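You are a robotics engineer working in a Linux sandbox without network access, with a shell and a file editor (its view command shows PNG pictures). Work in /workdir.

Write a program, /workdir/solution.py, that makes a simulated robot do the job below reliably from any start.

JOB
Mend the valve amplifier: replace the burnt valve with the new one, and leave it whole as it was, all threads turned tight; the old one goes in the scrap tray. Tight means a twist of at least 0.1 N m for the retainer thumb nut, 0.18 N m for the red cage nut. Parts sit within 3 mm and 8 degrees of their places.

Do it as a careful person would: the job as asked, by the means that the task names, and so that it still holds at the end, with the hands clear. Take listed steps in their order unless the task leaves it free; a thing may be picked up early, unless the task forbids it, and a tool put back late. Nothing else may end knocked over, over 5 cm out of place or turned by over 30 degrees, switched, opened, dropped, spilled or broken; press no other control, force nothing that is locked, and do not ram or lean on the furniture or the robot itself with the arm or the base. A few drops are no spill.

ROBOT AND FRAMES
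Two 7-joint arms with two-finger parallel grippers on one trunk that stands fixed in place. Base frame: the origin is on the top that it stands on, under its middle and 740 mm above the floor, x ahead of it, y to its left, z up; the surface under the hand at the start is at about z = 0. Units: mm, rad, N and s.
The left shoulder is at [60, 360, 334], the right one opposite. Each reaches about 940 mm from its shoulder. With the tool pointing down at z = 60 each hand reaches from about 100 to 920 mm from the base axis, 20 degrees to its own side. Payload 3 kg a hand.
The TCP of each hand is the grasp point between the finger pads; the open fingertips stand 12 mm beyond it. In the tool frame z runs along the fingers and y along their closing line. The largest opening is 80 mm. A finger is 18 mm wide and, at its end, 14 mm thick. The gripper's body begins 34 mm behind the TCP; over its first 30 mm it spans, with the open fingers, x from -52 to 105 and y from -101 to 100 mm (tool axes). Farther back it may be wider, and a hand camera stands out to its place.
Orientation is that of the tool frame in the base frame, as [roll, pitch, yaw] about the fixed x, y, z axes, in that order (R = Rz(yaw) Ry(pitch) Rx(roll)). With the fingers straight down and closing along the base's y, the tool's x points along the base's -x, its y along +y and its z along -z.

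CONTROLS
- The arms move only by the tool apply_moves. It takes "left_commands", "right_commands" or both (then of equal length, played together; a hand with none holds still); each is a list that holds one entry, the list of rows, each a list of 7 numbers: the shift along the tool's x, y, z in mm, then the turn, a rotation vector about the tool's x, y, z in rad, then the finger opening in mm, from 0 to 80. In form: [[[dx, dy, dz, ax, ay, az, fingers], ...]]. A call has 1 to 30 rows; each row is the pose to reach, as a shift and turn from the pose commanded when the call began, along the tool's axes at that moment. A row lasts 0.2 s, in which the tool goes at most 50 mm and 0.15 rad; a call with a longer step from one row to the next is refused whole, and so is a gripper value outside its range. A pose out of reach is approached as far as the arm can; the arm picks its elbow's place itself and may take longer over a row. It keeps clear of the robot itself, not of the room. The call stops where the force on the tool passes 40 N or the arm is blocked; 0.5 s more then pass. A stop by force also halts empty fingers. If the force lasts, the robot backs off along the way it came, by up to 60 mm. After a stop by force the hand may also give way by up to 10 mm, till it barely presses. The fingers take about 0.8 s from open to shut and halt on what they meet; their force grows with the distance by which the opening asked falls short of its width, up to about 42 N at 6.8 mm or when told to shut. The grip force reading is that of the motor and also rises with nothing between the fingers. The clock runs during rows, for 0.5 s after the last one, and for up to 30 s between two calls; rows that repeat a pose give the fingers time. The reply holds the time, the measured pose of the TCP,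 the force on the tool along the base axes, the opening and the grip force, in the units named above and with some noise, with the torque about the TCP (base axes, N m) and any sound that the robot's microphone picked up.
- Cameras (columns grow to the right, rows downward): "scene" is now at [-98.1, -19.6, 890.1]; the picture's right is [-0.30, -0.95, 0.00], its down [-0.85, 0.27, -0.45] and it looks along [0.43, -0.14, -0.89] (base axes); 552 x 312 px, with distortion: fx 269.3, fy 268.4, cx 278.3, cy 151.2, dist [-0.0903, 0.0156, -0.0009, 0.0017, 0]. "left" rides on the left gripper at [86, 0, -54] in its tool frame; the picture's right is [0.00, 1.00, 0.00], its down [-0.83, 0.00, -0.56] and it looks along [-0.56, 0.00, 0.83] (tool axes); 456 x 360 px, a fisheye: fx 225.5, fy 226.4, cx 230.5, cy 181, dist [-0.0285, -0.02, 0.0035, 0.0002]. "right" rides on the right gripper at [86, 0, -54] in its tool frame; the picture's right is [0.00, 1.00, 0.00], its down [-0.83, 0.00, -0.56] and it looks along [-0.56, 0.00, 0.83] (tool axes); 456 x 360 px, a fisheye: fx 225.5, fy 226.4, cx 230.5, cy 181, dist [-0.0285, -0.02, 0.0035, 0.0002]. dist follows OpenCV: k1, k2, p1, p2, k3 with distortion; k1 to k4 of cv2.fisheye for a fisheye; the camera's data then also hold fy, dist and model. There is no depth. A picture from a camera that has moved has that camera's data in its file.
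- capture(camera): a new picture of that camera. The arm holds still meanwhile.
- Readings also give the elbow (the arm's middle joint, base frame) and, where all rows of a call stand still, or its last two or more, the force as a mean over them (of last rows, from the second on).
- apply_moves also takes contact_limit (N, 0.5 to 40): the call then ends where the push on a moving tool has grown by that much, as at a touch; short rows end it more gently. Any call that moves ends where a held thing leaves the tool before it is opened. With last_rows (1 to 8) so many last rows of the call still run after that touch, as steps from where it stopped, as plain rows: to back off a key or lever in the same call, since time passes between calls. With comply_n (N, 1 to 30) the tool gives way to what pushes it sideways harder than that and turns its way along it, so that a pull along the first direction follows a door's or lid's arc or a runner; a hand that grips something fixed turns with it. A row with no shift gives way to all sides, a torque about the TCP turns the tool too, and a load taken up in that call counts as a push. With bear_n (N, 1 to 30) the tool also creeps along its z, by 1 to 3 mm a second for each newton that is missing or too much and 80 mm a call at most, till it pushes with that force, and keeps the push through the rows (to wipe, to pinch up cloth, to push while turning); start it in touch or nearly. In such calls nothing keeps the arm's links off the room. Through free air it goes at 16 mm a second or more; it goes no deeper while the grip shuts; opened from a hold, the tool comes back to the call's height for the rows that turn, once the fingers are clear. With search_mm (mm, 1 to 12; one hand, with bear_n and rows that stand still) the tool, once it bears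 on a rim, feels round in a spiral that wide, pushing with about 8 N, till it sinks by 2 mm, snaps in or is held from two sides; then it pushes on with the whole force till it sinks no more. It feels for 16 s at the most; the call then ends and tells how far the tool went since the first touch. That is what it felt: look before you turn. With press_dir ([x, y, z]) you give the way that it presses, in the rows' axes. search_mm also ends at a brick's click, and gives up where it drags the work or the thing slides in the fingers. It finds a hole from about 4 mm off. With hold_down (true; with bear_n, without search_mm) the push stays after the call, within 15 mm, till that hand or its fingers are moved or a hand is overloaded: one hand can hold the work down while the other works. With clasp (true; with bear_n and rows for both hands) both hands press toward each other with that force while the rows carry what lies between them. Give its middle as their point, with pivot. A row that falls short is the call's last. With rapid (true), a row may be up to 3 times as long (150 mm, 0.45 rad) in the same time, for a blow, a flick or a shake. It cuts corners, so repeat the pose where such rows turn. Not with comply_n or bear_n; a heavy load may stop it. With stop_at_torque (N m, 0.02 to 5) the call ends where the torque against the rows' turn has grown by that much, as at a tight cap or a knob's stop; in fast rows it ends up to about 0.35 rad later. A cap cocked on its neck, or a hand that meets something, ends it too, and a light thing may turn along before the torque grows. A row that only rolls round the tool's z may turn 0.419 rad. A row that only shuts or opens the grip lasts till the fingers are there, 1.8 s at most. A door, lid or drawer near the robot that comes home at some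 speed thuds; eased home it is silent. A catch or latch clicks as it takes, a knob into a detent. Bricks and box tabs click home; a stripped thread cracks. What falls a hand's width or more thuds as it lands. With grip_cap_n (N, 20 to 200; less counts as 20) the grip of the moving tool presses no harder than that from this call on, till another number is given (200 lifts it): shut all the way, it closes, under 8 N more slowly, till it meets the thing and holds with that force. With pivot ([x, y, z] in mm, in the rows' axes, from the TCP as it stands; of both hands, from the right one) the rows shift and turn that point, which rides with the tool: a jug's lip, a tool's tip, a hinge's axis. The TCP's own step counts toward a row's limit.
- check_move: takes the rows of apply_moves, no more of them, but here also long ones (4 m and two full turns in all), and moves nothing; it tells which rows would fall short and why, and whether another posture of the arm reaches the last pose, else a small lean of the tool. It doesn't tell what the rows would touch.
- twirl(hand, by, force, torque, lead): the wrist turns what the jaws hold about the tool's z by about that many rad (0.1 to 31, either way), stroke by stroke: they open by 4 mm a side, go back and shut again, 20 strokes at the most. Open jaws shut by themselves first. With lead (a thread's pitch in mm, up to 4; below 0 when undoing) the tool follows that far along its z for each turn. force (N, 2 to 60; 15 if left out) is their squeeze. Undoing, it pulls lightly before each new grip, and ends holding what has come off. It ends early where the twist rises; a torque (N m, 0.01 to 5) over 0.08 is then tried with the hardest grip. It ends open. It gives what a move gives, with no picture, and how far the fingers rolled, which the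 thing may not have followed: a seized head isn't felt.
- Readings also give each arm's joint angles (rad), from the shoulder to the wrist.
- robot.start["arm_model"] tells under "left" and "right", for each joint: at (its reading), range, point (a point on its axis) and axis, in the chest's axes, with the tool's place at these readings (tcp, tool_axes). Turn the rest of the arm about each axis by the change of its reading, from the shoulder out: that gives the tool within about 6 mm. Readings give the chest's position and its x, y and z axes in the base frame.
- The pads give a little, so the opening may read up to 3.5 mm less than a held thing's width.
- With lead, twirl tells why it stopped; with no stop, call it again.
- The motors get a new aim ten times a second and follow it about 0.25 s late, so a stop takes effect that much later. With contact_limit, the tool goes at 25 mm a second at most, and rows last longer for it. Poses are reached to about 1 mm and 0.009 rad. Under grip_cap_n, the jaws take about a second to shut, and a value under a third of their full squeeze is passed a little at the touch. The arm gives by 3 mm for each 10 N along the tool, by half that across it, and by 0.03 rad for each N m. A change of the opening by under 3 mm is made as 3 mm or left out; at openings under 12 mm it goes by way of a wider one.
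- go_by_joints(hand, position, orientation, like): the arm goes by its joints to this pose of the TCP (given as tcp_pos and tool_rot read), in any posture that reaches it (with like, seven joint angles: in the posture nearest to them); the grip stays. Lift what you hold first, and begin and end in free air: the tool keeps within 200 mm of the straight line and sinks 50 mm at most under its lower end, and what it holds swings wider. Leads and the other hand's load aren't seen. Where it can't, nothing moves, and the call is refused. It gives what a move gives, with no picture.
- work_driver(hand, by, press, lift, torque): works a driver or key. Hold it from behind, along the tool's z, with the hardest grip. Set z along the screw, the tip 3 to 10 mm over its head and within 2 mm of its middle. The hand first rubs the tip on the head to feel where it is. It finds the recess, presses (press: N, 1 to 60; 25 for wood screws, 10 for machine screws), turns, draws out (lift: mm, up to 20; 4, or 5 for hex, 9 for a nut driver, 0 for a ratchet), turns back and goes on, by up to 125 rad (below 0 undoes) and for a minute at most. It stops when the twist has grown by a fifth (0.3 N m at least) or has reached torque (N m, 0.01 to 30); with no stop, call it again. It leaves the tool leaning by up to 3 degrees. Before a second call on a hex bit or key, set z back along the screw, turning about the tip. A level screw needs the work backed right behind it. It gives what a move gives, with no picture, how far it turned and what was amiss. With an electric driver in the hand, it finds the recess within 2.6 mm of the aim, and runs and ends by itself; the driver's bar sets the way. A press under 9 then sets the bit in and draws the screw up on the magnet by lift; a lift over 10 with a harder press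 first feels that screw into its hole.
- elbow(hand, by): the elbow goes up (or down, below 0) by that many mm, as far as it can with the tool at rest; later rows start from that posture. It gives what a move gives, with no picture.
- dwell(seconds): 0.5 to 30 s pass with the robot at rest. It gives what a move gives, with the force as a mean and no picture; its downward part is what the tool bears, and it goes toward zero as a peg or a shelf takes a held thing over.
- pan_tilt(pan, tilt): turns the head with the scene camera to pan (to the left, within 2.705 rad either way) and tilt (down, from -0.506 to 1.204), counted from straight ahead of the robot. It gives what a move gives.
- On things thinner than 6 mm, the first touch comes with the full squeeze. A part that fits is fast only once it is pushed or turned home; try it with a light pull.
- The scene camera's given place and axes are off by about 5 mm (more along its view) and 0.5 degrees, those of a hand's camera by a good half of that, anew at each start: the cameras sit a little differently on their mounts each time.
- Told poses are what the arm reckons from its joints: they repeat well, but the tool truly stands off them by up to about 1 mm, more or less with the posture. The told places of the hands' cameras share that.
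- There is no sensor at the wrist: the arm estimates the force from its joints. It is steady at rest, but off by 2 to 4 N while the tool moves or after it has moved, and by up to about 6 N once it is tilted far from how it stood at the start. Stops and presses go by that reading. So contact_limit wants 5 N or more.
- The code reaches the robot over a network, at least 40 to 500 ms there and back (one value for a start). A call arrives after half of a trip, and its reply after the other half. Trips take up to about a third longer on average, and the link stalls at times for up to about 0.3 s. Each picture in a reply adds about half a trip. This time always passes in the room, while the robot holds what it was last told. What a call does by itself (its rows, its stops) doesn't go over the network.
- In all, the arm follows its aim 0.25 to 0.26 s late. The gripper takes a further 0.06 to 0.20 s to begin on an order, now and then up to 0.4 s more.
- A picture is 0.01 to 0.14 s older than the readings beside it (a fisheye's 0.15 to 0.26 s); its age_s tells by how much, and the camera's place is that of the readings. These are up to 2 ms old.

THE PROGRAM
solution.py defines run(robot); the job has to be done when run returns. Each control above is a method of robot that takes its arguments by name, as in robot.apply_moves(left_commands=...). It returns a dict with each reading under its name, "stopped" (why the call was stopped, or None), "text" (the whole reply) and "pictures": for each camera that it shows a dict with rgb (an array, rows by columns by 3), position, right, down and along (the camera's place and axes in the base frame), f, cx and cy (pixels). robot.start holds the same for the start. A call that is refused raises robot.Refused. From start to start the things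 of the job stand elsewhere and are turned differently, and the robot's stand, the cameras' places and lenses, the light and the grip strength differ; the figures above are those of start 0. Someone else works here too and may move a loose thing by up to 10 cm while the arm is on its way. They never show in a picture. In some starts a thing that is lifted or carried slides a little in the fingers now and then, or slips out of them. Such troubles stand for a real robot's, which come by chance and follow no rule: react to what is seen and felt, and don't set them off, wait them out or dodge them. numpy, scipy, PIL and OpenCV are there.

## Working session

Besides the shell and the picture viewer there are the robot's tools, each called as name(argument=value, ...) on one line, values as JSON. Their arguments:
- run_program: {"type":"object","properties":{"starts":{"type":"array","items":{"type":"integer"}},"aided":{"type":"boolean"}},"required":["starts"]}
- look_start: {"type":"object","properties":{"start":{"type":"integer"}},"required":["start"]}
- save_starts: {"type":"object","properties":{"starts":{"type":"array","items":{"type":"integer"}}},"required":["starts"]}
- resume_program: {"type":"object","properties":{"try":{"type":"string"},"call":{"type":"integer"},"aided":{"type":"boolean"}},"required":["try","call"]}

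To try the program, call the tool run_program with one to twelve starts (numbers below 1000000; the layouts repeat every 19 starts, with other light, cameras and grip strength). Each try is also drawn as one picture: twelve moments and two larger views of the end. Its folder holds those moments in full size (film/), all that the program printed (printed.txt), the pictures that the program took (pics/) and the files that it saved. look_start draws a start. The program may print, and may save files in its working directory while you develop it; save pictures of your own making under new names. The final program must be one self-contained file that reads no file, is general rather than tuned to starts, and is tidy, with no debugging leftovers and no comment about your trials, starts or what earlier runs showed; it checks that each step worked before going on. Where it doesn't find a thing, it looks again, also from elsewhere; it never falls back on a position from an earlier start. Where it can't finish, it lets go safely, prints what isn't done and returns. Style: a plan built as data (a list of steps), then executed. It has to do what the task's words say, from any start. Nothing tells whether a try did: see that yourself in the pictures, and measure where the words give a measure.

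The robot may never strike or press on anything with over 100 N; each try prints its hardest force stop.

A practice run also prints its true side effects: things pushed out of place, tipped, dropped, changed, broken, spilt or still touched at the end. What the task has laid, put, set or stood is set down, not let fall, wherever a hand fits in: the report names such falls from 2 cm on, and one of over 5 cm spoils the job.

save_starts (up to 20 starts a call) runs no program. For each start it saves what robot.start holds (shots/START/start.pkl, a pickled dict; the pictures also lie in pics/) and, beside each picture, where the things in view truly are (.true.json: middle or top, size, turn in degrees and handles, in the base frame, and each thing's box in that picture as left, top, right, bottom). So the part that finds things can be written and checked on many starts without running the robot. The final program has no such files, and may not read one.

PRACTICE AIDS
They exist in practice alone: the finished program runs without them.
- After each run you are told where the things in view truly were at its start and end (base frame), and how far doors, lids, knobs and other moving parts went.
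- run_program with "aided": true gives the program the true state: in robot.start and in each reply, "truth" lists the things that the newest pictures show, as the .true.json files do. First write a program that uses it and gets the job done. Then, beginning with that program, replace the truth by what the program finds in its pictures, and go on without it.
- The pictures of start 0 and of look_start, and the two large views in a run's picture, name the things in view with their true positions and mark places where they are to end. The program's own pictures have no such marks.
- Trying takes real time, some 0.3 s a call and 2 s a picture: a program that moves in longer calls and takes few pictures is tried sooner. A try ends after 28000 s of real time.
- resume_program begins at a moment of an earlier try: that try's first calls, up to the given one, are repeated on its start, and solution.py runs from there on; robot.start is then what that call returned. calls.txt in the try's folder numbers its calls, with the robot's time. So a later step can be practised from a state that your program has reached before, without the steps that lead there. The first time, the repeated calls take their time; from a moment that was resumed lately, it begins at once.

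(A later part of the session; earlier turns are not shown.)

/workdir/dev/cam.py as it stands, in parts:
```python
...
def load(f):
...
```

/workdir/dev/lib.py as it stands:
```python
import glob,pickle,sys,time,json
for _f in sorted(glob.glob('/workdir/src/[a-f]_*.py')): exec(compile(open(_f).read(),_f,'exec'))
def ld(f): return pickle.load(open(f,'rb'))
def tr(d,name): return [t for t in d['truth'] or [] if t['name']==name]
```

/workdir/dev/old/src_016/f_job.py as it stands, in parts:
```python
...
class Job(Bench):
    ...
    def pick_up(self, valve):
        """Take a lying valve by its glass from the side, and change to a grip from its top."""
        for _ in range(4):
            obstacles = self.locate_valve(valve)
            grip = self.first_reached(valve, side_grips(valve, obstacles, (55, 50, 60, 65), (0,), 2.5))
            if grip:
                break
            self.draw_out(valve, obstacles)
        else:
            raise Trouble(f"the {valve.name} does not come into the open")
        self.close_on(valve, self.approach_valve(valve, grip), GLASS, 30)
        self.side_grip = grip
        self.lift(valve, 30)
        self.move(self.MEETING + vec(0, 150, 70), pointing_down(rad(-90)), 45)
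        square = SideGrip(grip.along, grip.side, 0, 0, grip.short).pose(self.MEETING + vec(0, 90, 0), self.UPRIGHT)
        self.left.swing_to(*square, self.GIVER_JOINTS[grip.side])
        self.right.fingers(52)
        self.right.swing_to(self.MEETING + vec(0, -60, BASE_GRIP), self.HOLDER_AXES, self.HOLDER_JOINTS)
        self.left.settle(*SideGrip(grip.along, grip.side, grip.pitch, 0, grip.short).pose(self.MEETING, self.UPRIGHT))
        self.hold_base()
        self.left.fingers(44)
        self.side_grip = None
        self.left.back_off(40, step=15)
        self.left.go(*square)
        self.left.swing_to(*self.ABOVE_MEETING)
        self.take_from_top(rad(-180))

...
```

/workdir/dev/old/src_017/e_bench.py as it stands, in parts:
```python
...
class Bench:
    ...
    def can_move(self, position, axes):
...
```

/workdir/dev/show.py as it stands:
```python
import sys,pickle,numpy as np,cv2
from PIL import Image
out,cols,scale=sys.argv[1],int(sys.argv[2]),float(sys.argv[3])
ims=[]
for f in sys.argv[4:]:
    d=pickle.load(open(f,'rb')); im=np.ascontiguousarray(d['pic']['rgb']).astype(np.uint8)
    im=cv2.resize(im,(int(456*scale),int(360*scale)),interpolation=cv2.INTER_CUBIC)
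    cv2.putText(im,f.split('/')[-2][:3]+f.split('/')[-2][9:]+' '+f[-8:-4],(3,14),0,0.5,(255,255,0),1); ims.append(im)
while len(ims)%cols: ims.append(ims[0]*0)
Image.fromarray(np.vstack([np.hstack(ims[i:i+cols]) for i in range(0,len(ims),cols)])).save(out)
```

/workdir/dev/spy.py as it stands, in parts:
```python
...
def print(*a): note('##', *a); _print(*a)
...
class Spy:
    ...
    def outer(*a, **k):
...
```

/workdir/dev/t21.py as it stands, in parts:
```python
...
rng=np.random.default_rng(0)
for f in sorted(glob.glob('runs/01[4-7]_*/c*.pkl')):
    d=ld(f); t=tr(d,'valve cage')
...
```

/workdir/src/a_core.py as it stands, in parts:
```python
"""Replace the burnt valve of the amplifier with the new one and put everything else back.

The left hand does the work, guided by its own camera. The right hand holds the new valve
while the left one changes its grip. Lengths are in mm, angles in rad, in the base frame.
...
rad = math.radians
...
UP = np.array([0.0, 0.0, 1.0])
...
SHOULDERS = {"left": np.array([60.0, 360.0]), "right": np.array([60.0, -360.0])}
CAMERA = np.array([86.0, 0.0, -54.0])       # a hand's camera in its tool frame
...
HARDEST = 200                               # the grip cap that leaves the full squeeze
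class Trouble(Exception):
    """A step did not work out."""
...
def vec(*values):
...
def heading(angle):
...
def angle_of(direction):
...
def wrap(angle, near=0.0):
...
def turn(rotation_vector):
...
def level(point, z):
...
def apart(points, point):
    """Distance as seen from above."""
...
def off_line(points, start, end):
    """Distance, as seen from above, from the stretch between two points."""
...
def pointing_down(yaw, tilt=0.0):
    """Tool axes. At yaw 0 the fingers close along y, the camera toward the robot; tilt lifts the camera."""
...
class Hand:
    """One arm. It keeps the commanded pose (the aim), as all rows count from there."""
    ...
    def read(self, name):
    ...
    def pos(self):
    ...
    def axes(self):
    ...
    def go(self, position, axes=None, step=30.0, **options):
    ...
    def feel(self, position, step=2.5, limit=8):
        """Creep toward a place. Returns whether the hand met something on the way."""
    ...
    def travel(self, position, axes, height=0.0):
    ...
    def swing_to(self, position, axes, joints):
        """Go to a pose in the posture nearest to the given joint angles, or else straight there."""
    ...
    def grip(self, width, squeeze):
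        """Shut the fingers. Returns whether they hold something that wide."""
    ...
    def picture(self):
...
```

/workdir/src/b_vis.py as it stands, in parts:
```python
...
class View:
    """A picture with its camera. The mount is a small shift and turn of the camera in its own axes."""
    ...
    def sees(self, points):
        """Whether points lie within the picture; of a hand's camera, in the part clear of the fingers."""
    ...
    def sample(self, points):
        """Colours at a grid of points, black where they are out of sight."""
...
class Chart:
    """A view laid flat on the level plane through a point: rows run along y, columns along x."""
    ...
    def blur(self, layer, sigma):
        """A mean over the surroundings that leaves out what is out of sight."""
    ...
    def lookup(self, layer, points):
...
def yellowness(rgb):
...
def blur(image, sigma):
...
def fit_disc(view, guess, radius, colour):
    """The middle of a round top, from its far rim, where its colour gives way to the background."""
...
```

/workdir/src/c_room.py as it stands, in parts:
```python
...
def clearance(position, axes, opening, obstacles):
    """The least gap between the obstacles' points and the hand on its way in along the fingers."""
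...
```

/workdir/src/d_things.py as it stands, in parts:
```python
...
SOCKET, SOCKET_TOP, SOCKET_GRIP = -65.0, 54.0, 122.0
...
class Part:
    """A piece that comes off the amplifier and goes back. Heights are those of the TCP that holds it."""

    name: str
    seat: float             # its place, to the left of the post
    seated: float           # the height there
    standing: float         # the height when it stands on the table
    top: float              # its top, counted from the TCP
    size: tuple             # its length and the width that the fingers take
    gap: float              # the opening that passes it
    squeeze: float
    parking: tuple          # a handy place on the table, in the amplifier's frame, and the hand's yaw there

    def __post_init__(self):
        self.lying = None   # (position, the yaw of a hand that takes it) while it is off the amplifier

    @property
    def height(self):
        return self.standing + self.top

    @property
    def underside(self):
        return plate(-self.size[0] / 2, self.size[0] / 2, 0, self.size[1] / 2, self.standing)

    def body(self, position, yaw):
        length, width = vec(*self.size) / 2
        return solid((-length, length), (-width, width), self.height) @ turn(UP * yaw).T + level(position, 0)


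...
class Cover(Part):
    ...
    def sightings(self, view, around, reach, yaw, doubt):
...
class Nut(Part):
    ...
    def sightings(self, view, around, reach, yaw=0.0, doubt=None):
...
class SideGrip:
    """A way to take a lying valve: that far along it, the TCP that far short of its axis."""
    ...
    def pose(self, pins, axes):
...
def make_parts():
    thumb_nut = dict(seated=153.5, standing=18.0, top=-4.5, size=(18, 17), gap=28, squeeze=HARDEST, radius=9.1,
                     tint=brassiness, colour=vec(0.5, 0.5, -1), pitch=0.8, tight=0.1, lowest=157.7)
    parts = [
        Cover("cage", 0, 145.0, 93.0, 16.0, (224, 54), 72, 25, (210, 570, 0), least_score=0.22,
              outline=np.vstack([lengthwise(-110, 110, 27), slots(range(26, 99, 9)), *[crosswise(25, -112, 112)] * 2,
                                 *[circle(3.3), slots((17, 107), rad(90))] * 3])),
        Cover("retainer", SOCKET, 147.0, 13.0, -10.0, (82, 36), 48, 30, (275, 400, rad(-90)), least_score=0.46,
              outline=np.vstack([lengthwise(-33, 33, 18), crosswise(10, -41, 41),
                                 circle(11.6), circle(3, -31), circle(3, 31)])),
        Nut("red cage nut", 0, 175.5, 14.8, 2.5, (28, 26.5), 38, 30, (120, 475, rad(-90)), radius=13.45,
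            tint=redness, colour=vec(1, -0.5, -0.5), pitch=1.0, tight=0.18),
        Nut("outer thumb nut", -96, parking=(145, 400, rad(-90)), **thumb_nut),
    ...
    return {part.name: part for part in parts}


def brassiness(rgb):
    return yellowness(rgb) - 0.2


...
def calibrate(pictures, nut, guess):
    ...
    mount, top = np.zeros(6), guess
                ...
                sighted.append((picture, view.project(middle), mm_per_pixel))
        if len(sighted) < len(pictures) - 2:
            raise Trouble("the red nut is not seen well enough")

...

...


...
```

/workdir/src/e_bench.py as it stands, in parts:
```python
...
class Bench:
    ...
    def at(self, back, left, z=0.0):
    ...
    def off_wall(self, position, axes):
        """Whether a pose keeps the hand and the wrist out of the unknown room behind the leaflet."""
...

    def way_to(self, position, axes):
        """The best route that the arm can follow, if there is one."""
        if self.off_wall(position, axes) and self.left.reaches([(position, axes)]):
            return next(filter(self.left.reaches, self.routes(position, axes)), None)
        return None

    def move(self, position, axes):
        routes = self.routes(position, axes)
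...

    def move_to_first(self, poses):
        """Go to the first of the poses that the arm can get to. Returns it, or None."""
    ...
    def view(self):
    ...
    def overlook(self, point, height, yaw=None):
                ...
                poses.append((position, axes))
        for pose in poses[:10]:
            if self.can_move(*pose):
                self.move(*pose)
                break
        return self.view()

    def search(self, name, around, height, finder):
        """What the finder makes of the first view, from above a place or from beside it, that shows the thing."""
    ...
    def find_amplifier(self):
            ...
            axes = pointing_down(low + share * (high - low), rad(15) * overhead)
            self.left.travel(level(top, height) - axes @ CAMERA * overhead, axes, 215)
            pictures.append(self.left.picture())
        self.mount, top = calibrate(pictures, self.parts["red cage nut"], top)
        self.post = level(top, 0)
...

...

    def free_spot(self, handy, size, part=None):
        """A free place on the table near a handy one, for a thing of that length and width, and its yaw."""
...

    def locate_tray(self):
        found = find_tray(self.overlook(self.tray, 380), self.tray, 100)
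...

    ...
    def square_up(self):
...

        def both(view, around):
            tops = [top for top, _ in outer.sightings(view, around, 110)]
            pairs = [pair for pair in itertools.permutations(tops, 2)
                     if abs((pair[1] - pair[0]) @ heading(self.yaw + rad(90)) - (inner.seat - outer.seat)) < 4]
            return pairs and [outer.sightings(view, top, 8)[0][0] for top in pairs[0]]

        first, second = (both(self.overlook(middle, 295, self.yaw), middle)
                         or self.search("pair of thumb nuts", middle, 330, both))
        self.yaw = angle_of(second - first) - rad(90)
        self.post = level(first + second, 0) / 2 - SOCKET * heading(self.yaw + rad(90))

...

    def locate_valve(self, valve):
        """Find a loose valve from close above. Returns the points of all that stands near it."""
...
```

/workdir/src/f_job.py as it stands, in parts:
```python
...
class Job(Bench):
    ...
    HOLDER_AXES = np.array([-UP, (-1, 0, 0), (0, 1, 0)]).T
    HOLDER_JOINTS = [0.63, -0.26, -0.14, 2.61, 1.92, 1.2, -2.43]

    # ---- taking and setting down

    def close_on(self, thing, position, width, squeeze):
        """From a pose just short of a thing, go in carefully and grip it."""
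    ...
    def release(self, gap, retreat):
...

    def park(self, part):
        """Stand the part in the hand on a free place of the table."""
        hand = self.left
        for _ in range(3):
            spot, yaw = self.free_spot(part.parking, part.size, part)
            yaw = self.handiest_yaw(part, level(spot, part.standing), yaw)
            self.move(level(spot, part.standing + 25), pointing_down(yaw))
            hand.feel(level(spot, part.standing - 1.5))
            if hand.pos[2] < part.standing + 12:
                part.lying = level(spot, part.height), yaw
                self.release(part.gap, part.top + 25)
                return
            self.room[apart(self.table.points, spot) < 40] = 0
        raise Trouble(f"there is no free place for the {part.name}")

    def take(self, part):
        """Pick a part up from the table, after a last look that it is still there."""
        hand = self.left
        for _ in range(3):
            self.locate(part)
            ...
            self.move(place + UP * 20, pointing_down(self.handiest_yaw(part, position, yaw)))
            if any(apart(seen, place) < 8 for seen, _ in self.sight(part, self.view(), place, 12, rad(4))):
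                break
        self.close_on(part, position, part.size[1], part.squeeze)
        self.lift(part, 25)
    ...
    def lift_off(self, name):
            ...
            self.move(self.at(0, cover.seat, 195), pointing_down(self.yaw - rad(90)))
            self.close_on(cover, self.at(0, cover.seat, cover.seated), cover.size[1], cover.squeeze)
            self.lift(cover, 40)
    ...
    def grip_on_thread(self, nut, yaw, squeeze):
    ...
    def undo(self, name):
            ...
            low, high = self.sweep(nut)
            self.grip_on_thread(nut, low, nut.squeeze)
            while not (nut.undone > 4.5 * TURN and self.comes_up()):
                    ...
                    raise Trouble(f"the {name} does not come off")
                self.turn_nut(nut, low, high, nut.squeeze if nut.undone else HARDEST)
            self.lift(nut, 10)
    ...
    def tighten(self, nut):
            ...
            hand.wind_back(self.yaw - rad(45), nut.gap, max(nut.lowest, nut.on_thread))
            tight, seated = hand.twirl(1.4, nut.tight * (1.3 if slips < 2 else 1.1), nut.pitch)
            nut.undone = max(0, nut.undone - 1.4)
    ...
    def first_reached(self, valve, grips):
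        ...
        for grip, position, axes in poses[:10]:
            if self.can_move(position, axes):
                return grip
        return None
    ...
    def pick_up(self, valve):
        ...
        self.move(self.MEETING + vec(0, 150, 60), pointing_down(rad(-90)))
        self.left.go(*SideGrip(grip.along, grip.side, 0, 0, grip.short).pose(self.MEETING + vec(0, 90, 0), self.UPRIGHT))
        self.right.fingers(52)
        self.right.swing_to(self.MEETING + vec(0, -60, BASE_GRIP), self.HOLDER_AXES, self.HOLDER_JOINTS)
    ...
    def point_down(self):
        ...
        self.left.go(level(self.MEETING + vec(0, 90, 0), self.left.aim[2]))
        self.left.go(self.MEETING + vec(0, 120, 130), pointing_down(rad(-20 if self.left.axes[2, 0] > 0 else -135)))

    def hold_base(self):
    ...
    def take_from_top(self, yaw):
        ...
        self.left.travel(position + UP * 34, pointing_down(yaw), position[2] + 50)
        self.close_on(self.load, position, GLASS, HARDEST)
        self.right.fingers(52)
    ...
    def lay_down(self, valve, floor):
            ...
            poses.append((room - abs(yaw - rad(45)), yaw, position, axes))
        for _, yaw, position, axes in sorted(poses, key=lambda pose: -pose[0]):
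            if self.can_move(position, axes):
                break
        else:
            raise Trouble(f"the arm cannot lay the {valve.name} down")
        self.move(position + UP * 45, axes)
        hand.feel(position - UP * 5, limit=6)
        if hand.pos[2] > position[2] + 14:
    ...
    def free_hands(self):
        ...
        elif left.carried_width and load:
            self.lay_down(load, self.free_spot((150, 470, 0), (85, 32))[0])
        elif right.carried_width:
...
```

```bash
cd /workdir; cat > dev/t22.py <<'E'
exec(open('dev/lib.py').read())
P=make_parts(); n=P['outer thumb nut']
for f in sorted(glob.glob('runs/017_*/c*.pkl')):
    d=ld(f)
    if 'square_up' not in d['where']: continue
    v=View(d['pic'],d['mount']); mid=d['post']+turn(UP*d['yaw'])@vec(0,SOCKET,149)
    T=[level(t['centre'],149) for t in tr(d,'retainer thumb nut')]
    S=[p for p,_ in n.sightings(v,mid,110)]
    ch=Chart(v,mid,128,1.2); core=blur(n.tint(ch.rgb),0.5*n.radius/1.2)
    print(f[5:],np.round(v.eye-mid),len(S),[(round(float(ch.lookup(core,t[None])[0]),2),round(fit_disc(v,t,n.radius,n.colour)[1],2),round(min([apart(s,t) for s in S]+[99]),1)) for t in T])
E
python3 dev/t22.py; python3 dev/show.py dev/o.png 3 1 $(grep -l xxxx /dev/null; python3 - <<'E'
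import glob,pickle
fs=[f for f in sorted(glob.glob('/workdir/runs/017_start2[389]/c0[01]*.pkl')) if 'square_up' in pickle.load(open(f,'rb'))['where']]
print(' '.join(fs[:6]))
E
)
```

```text
017_start23/c0100.pkl [ -2.   2. 144.] 1 [(0.31, np.float64(1.0), np.float64(1.0)), (-0.17, np.float64(0.19), np.float64(62.5))]
017_start23/c0103.pkl [ -2.   1. 179.] 2 [(0.37, np.float64(1.0), np.float64(0.9)), (0.36, np.float64(0.77), np.float64(1.6))]
017_start25/c0099.pkl [ -1.   0. 144.] 1 [(0.33, np.float64(1.0), np.float64(0.7)), (-0.18, np.float64(0.31), np.float64(62.6))]
017_start25/c0102.pkl [ -1.   1. 179.] 2 [(0.37, np.float64(0.98), np.float64(0.9)), (0.35, np.float64(0.88), np.float64(1.8))]
017_start26/c0091.pkl [  4.  -0. 144.] 1 [(0.36, np.float64(0.96), np.float64(0.9)), (-0.15, np.float64(0.27), np.float64(61.4))]
017_start26/c0094.pkl [  3.  -3. 179.] 2 [(0.39, np.float64(1.0), np.float64(1.4)), (0.38, np.float64(1.0), np.float64(1.2))]
017_start27/c0099.pkl [ -4.   2. 149.] 1 [(0.32, np.float64(0.98), np.float64(0.6)), (-0.17, np.float64(0.31), np.float64(61.6))]
017_start27/c0102.pkl [ -3.   4. 184.] 2 [(0.35, np.float64(1.0), np.float64(0.6)), (0.35, np.float64(0.98), np.float64(1.4))]
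017_start28/c0102.pkl [ -0.   0. 144.] 1 [(0.38, np.float64(1.0), np.float64(1.3)), (-0.11, np.float64(0.25), np.float64(60.9))]
017_start28/c0105.pkl [ -2.   1. 179.] 2 [(0.39, np.float64(1.0), np.float64(1.2)), (0.33, np.float64(1.0), np.float64(0.4))]
017_start28/c0524.pkl [  1.  -1. 146.] 1 [(0.35, np.float64(1.0), np.float64(0.9)), (-0.07, np.float64(0.35), np.float64(61.2))]
017_start28/c0527.pkl [  1.  -1. 181.] 2 [(0.36, np.float64(0.98), np.float64(1.3)), (0.32, np.float64(1.0), np.float64(0.4))]
017_start29/c0092.pkl [  1.  -1. 142.] 1 [(0.38, np.float64(1.0), np.float64(1.2)), (-0.11, np.float64(0.25), np.float64(60.9))]
017_start29/c0095.pkl [ -1.  -3. 177.] 4 [(0.37, np.float64(1.0), np.float64(1.6)), (0.4, np.float64(0.98), np.float64(0.6))]
017_start29/c0504.pkl [  3.  -1. 143.] 1 [(0.36, np.float64(1.0), np.float64(1.1)), (-0.1, np.float64(0.38), np.float64(61.0))]
017_start29/c0507.pkl [  1.  -3. 178.] 4 [(0.36, np.float64(1.0), np.float64(1.2)), (0.38, np.float64(0.92), np.float64(0.7))]
017_start30/c0092.pkl [ -2.  -3. 144.] 1 [(0.35, np.float64(1.0), np.float64(1.5)), (-0.12, np.float64(0.19), np.float64(60.6))]
017_start30/c0095.pkl [ -2.   0. 180.] 2 [(0.38, np.float64(1.0), np.float64(0.8)), (0.39, np.float64(0.92), np.float64(0.5))]
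017_start31/c0110.pkl [  1.  -1. 146.] 1 [(0.31, np.float64(1.0), np.float64(1.3)), (-0.13, np.float64(0.48), np.float64(61.0))]
017_start31/c0113.pkl [ -2.  -1. 181.] 2 [(0.36, np.float64(1.0), np.float64(1.8)), (0.35, np.float64(1.0), np.float64(1.2))]
017_start31/c0544.pkl [  1.  -2. 145.] 1 [(0.31, np.float64(1.0), np.float64(1.8)), (-0.13, np.float64(0.0), np.float64(60.8))]
017_start31/c0547.pkl [ -2.  -2. 181.] 2 [(0.34, np.float64(1.0), np.float64(1.8)), (0.34, np.float64(0.98), np.float64(1.3))]
017_start34/c0092.pkl [  4.  -1. 142.] 1 [(0.36, np.float64(1.0), np.float64(0.9)), (-0.13, np.float64(0.31), np.float64(61.2))]
017_start34/c0095.pkl [  2.  -4. 177.] 2 [(0.36, np.float64(1.0), np.float64(1.3)), (0.38, np.float64(0.94), np.float64(0.1))]
017_start37/c0109.pkl [  3.  -4. 144.] 1 [(0.38, np.float64(1.0), np.float64(0.8)), (-0.14, np.float64(0.23), np.float64(61.2))]
017_start37/c0112.pkl [ -2.  -4. 179.] 2 [(0.38, np.float64(0.96), np.float64(0.4)), (0.38, np.float64(1.0), np.float64(0.9))]
```

View /workdir/dev/o.png

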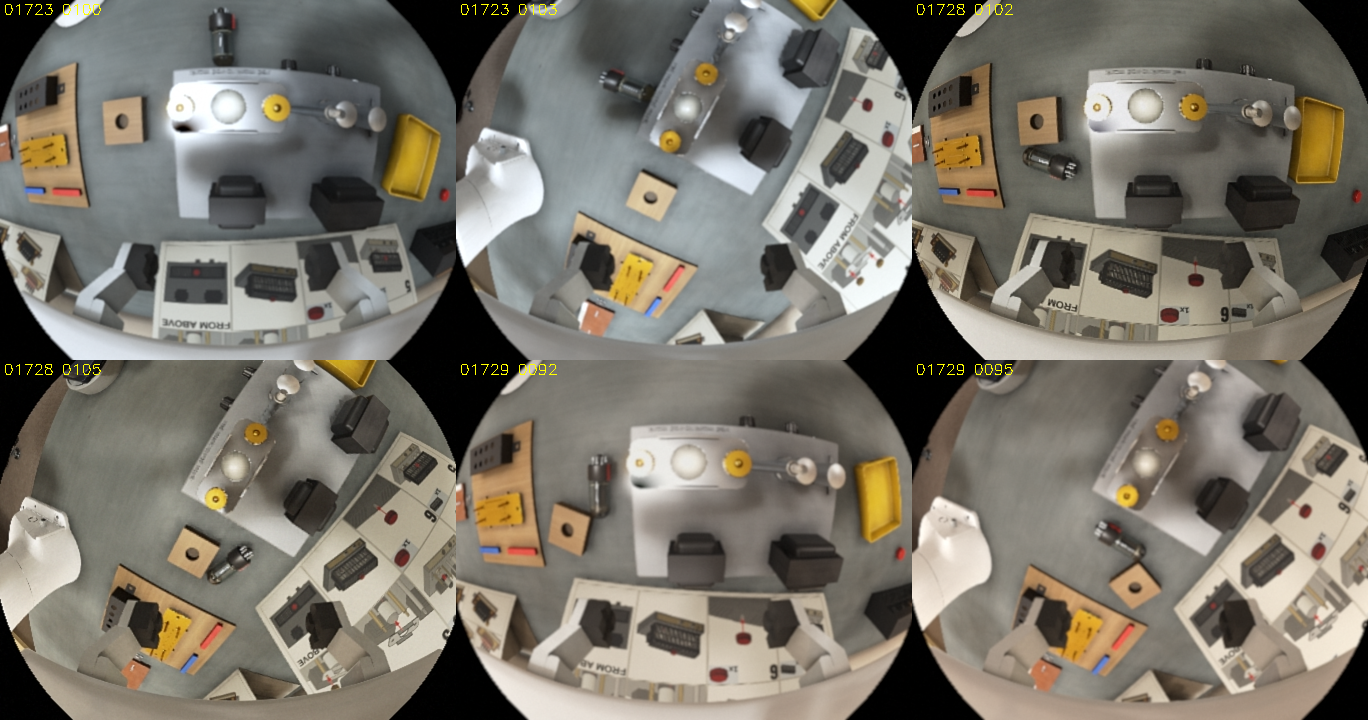

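```bash
cd /workdir; cat > dev/ed.py <<'E'
A,B,C,D,Eb,F=['/workdir/src/'+x for x in ('a_core.py','b_vis.py','c_room.py','d_things.py','e_bench.py','f_job.py')]
def sub(f,a,b,n=1):
    s=open(f).read(); assert s.count(a)>=1,(f,a); assert n==0 or s.count(a)==n,(f,a,s.count(a)); open(f,'w').write(s.replace(a,b))
def cut(f,a,b,new):
    s=open(f).read(); i=s.index(a); j=s.index(b,i+1); open(f,'w').write(s[:i]+new+s[j:])
E
python3 - <<'E'
exec(open('/workdir/dev/ed.py').read())
cut(Eb,"    def way_to(","    def move(",'''    def way_to(self, position, axes):
        """The best route that the arm can follow, if there is one."""
        routes = self.routes(position, axes)[:3] if self.off_wall(position, axes) else []
        return next(filter(self.left.reaches, routes), None)

''')
cut(Eb,"        for pose in poses[:10]:\n            if self.can_move","        return self.view()","        self.move_to_first(poses)\n")
sub(Eb,'''            self.left.travel(level(top, height) - axes @ CAMERA * overhead, axes, 215)
            pictures.append(self.left.picture())
''','''            if self.move_to_first([(level(top, height) - axes @ CAMERA * overhead, axes)]):
                pictures.append(self.left.picture())
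''')
sub(D,"if len(sighted) < len(pictures) - 2:","if len(sighted) < 4:")
cut(Eb,"    def free_spot(","    def locate_tray(",'''    def free_spots(self, handy, size, part=None):
        """Free places on the table near a handy one, for a thing of that length and width, the best first."""
        others, choices = self.obstacles(but=part), []
        spine = np.linspace(-0.5, 0.5, 9)[:, None] * (size[0] - size[1]) * heading(self.yaw + handy[2])
        for shift in itertools.product(range(-90, 91, 15), repeat=2):
            spot = self.at(*np.add(handy[:2], shift))
            gap = min(self.table.lookup(self.room, spot + spine).min(),
                      off_line(others, spot + spine[0], spot + spine[-1]).min()) - size[1] / 2
            if gap > 10 and apart(spot, SHOULDERS["left"]) > Hand.FOLDED:
                choices.append((min(gap, 30) - 0.15 * np.hypot(*shift), spot))
        return [spot for _, spot in sorted(choices, key=lambda choice: -choice[0])]

''')
cut(Eb,"        def both(view, around):","        self.yaw = angle_of(second",'''        def both(view, around):
            tops = [top for top, _ in outer.sightings(view, around, 110)]
            for pair in itertools.permutations(tops, 2):
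                if (abs(apart(*pair) - (inner.seat - outer.seat)) < 3
                        and abs(wrap(angle_of(pair[1] - pair[0]) - rad(90) - self.yaw)) < rad(20)):
                    return [fit_disc(view, top, outer.radius, outer.colour)[0] for top in pair]
            return None

        first, second = self.search("pair of thumb nuts", middle, 315, both)
''')
sub(D,"yellowness(rgb) - 0.2","yellowness(rgb) - 0.3")
# full squeeze on the metal parts
sub(D,"    squeeze: float\n","")
sub(D,"gap=28, squeeze=HARDEST, ","gap=28, ")
sub(D,"(224, 54), 72, 25, ","(224, 54), 72, ")
sub(D,"(82, 36), 48, 30, ","(82, 36), 48, ")
sub(D,"(28, 26.5), 38, 30, ","(28, 26.5), 38, ")
sub(F,"def close_on(self, thing, position, width, squeeze):","def close_on(self, thing, position, width, squeeze=HARDEST):")
sub(F,"part.size[1], part.squeeze)","part.size[1])")
sub(F,"cover.size[1], cover.squeeze)","cover.size[1])")
sub(F,"self.grip_on_thread(nut, low, nut.squeeze)","self.grip_on_thread(nut, low, HARDEST)")
sub(F,"nut.squeeze if nut.undone else HARDEST","HARDEST")
sub(F,"GLASS, HARDEST)","GLASS)",0)
cut(F,"    def park(self, part):","    def take(self, part):",'''    def park(self, part):
        """Stand the part in the hand on a free place of the table where the open hand has room."""
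        hand, obstacles, yaw = self.left, self.obstacles(but=part), self.yaw + part.parking[2]
        for _ in range(3):
            poses = ((level(spot, part.standing + 25), pointing_down(yaw))
                     for spot in self.free_spots(part.parking, part.size, part)
                     if clearance(level(spot, part.standing), pointing_down(yaw), part.gap, obstacles) > 12)
            if not self.move_to_first(poses):
                break
            spot = level(hand.aim, part.standing)
            hand.feel(spot - UP * 1.5)
            if hand.pos[2] < part.standing + 12:
                part.lying = level(spot, part.height), yaw
                self.release(part.gap, part.top + 25)
                return
            self.room[apart(self.table.points, spot) < 40] = 0
        raise Trouble(f"there is no free place for the {part.name}")

''')
sub(F,"apart(seen, place) < 8 for","apart(seen, place) < 10 for")
sub(F,"(1.3 if slips < 2 else 1.1)","(1.4 if slips < 2 else 1.1)")
sub(F,"            if self.can_move(position, axes):\n                return grip","            if self.way_to(position, axes):\n                return grip")
sub(F,'''    HOLDER_JOINTS = [0.63, -0.26, -0.14, 2.61, 1.92, 1.2, -2.43]
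''','''    HOLDER_JOINTS = [0.63, -0.26, -0.14, 2.61, 1.92, 1.2, -2.43]
    GIVER_JOINTS = {1: [0.24, -0.44, -0.05, 2.7, 1.68, 1.4, 0.86], -1: [0.31, -0.44, -0.12, 2.7, 1.67, 1.38, -2.28]}
    ABOVE_MEETING = (MEETING + vec(0, 150, 130), pointing_down(math.pi), [0.5, -0.3, 0, 2.0, 0, 1.45, -2.6])
''')
sub(F,'''        self.left.go(*SideGrip(grip.along, grip.side, 0, 0, grip.short).pose(self.MEETING + vec(0, 90, 0), self.UPRIGHT))
''','''        square = SideGrip(grip.along, grip.side, 0, 0, grip.short).pose(self.MEETING + vec(0, 90, 0), self.UPRIGHT)
        self.left.swing_to(*square, self.GIVER_JOINTS[grip.side])
''')
sub(F,'''        self.left.go(self.MEETING + vec(0, 120, 130), pointing_down(rad(-20 if self.left.axes[2, 0] > 0 else -135)))
''','''        self.left.swing_to(*self.ABOVE_MEETING)
''')
cut(F,"        for _, yaw, position, axes in sorted(poses","        hand.feel(position - UP * 5",'''        for _, yaw, position, axes in sorted(poses, key=lambda pose: -pose[0]):
            if self.way_to(position, axes):
                break
        else:
            raise Trouble(f"the arm cannot lay the {valve.name} down")
        self.move(position + UP * 45, axes)
''')
sub(F,"self.free_spot((150, 470, 0), (85, 32))[0])","self.free_spots((150, 470, 0), (85, 32))[0])")
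E
dev/mk.sh dev/spy.py dev/x1.py
cat > dev/t23.py <<'E'
exec(open('dev/lib.py').read())
from PIL import Image
ims=[];rows=[]
for f in sorted(glob.glob('runs/01[4-7]_*/c*.pkl')):
    d=ld(f)
    if 'locate_valve' not in d['where']: continue
    name='burnt valve' if 'scrap' in d['where'] else 'new valve'
    t=tr(d,name); v=View(d['pic'],d['mount'])
    if not t: continue
    t=t[0]; c=vec(*t['centre'])
    if not v.sees(c): continue
    xs=np.arange(-65,65,0.6); ys=np.arange(-32,32,0.6)
    P=np.stack([*np.meshgrid(xs,ys),np.zeros((len(ys),len(xs)))],-1)@turn(UP*rad(t['yaw']+88)).T+level(c,15)
    im=v.sample(P).astype(np.uint8).copy(); cv2.putText(im,f[6:8]+f[14:-10]+' %d %d'%(v.eye[2],apart(v.eye,c)),(2,11),0,0.4,(255,255,0),1); ims.append(im)
print(len(ims))
ims=ims[:54]
while len(ims)%6: ims.append(ims[0]*0)
Image.fromarray(np.vstack([np.hstack(ims[i:i+6]) for i in range(0,len(ims),6)])).save('dev/o.png')
E
python3 dev/t23.py
```

```text
1613 solution.py
59
```

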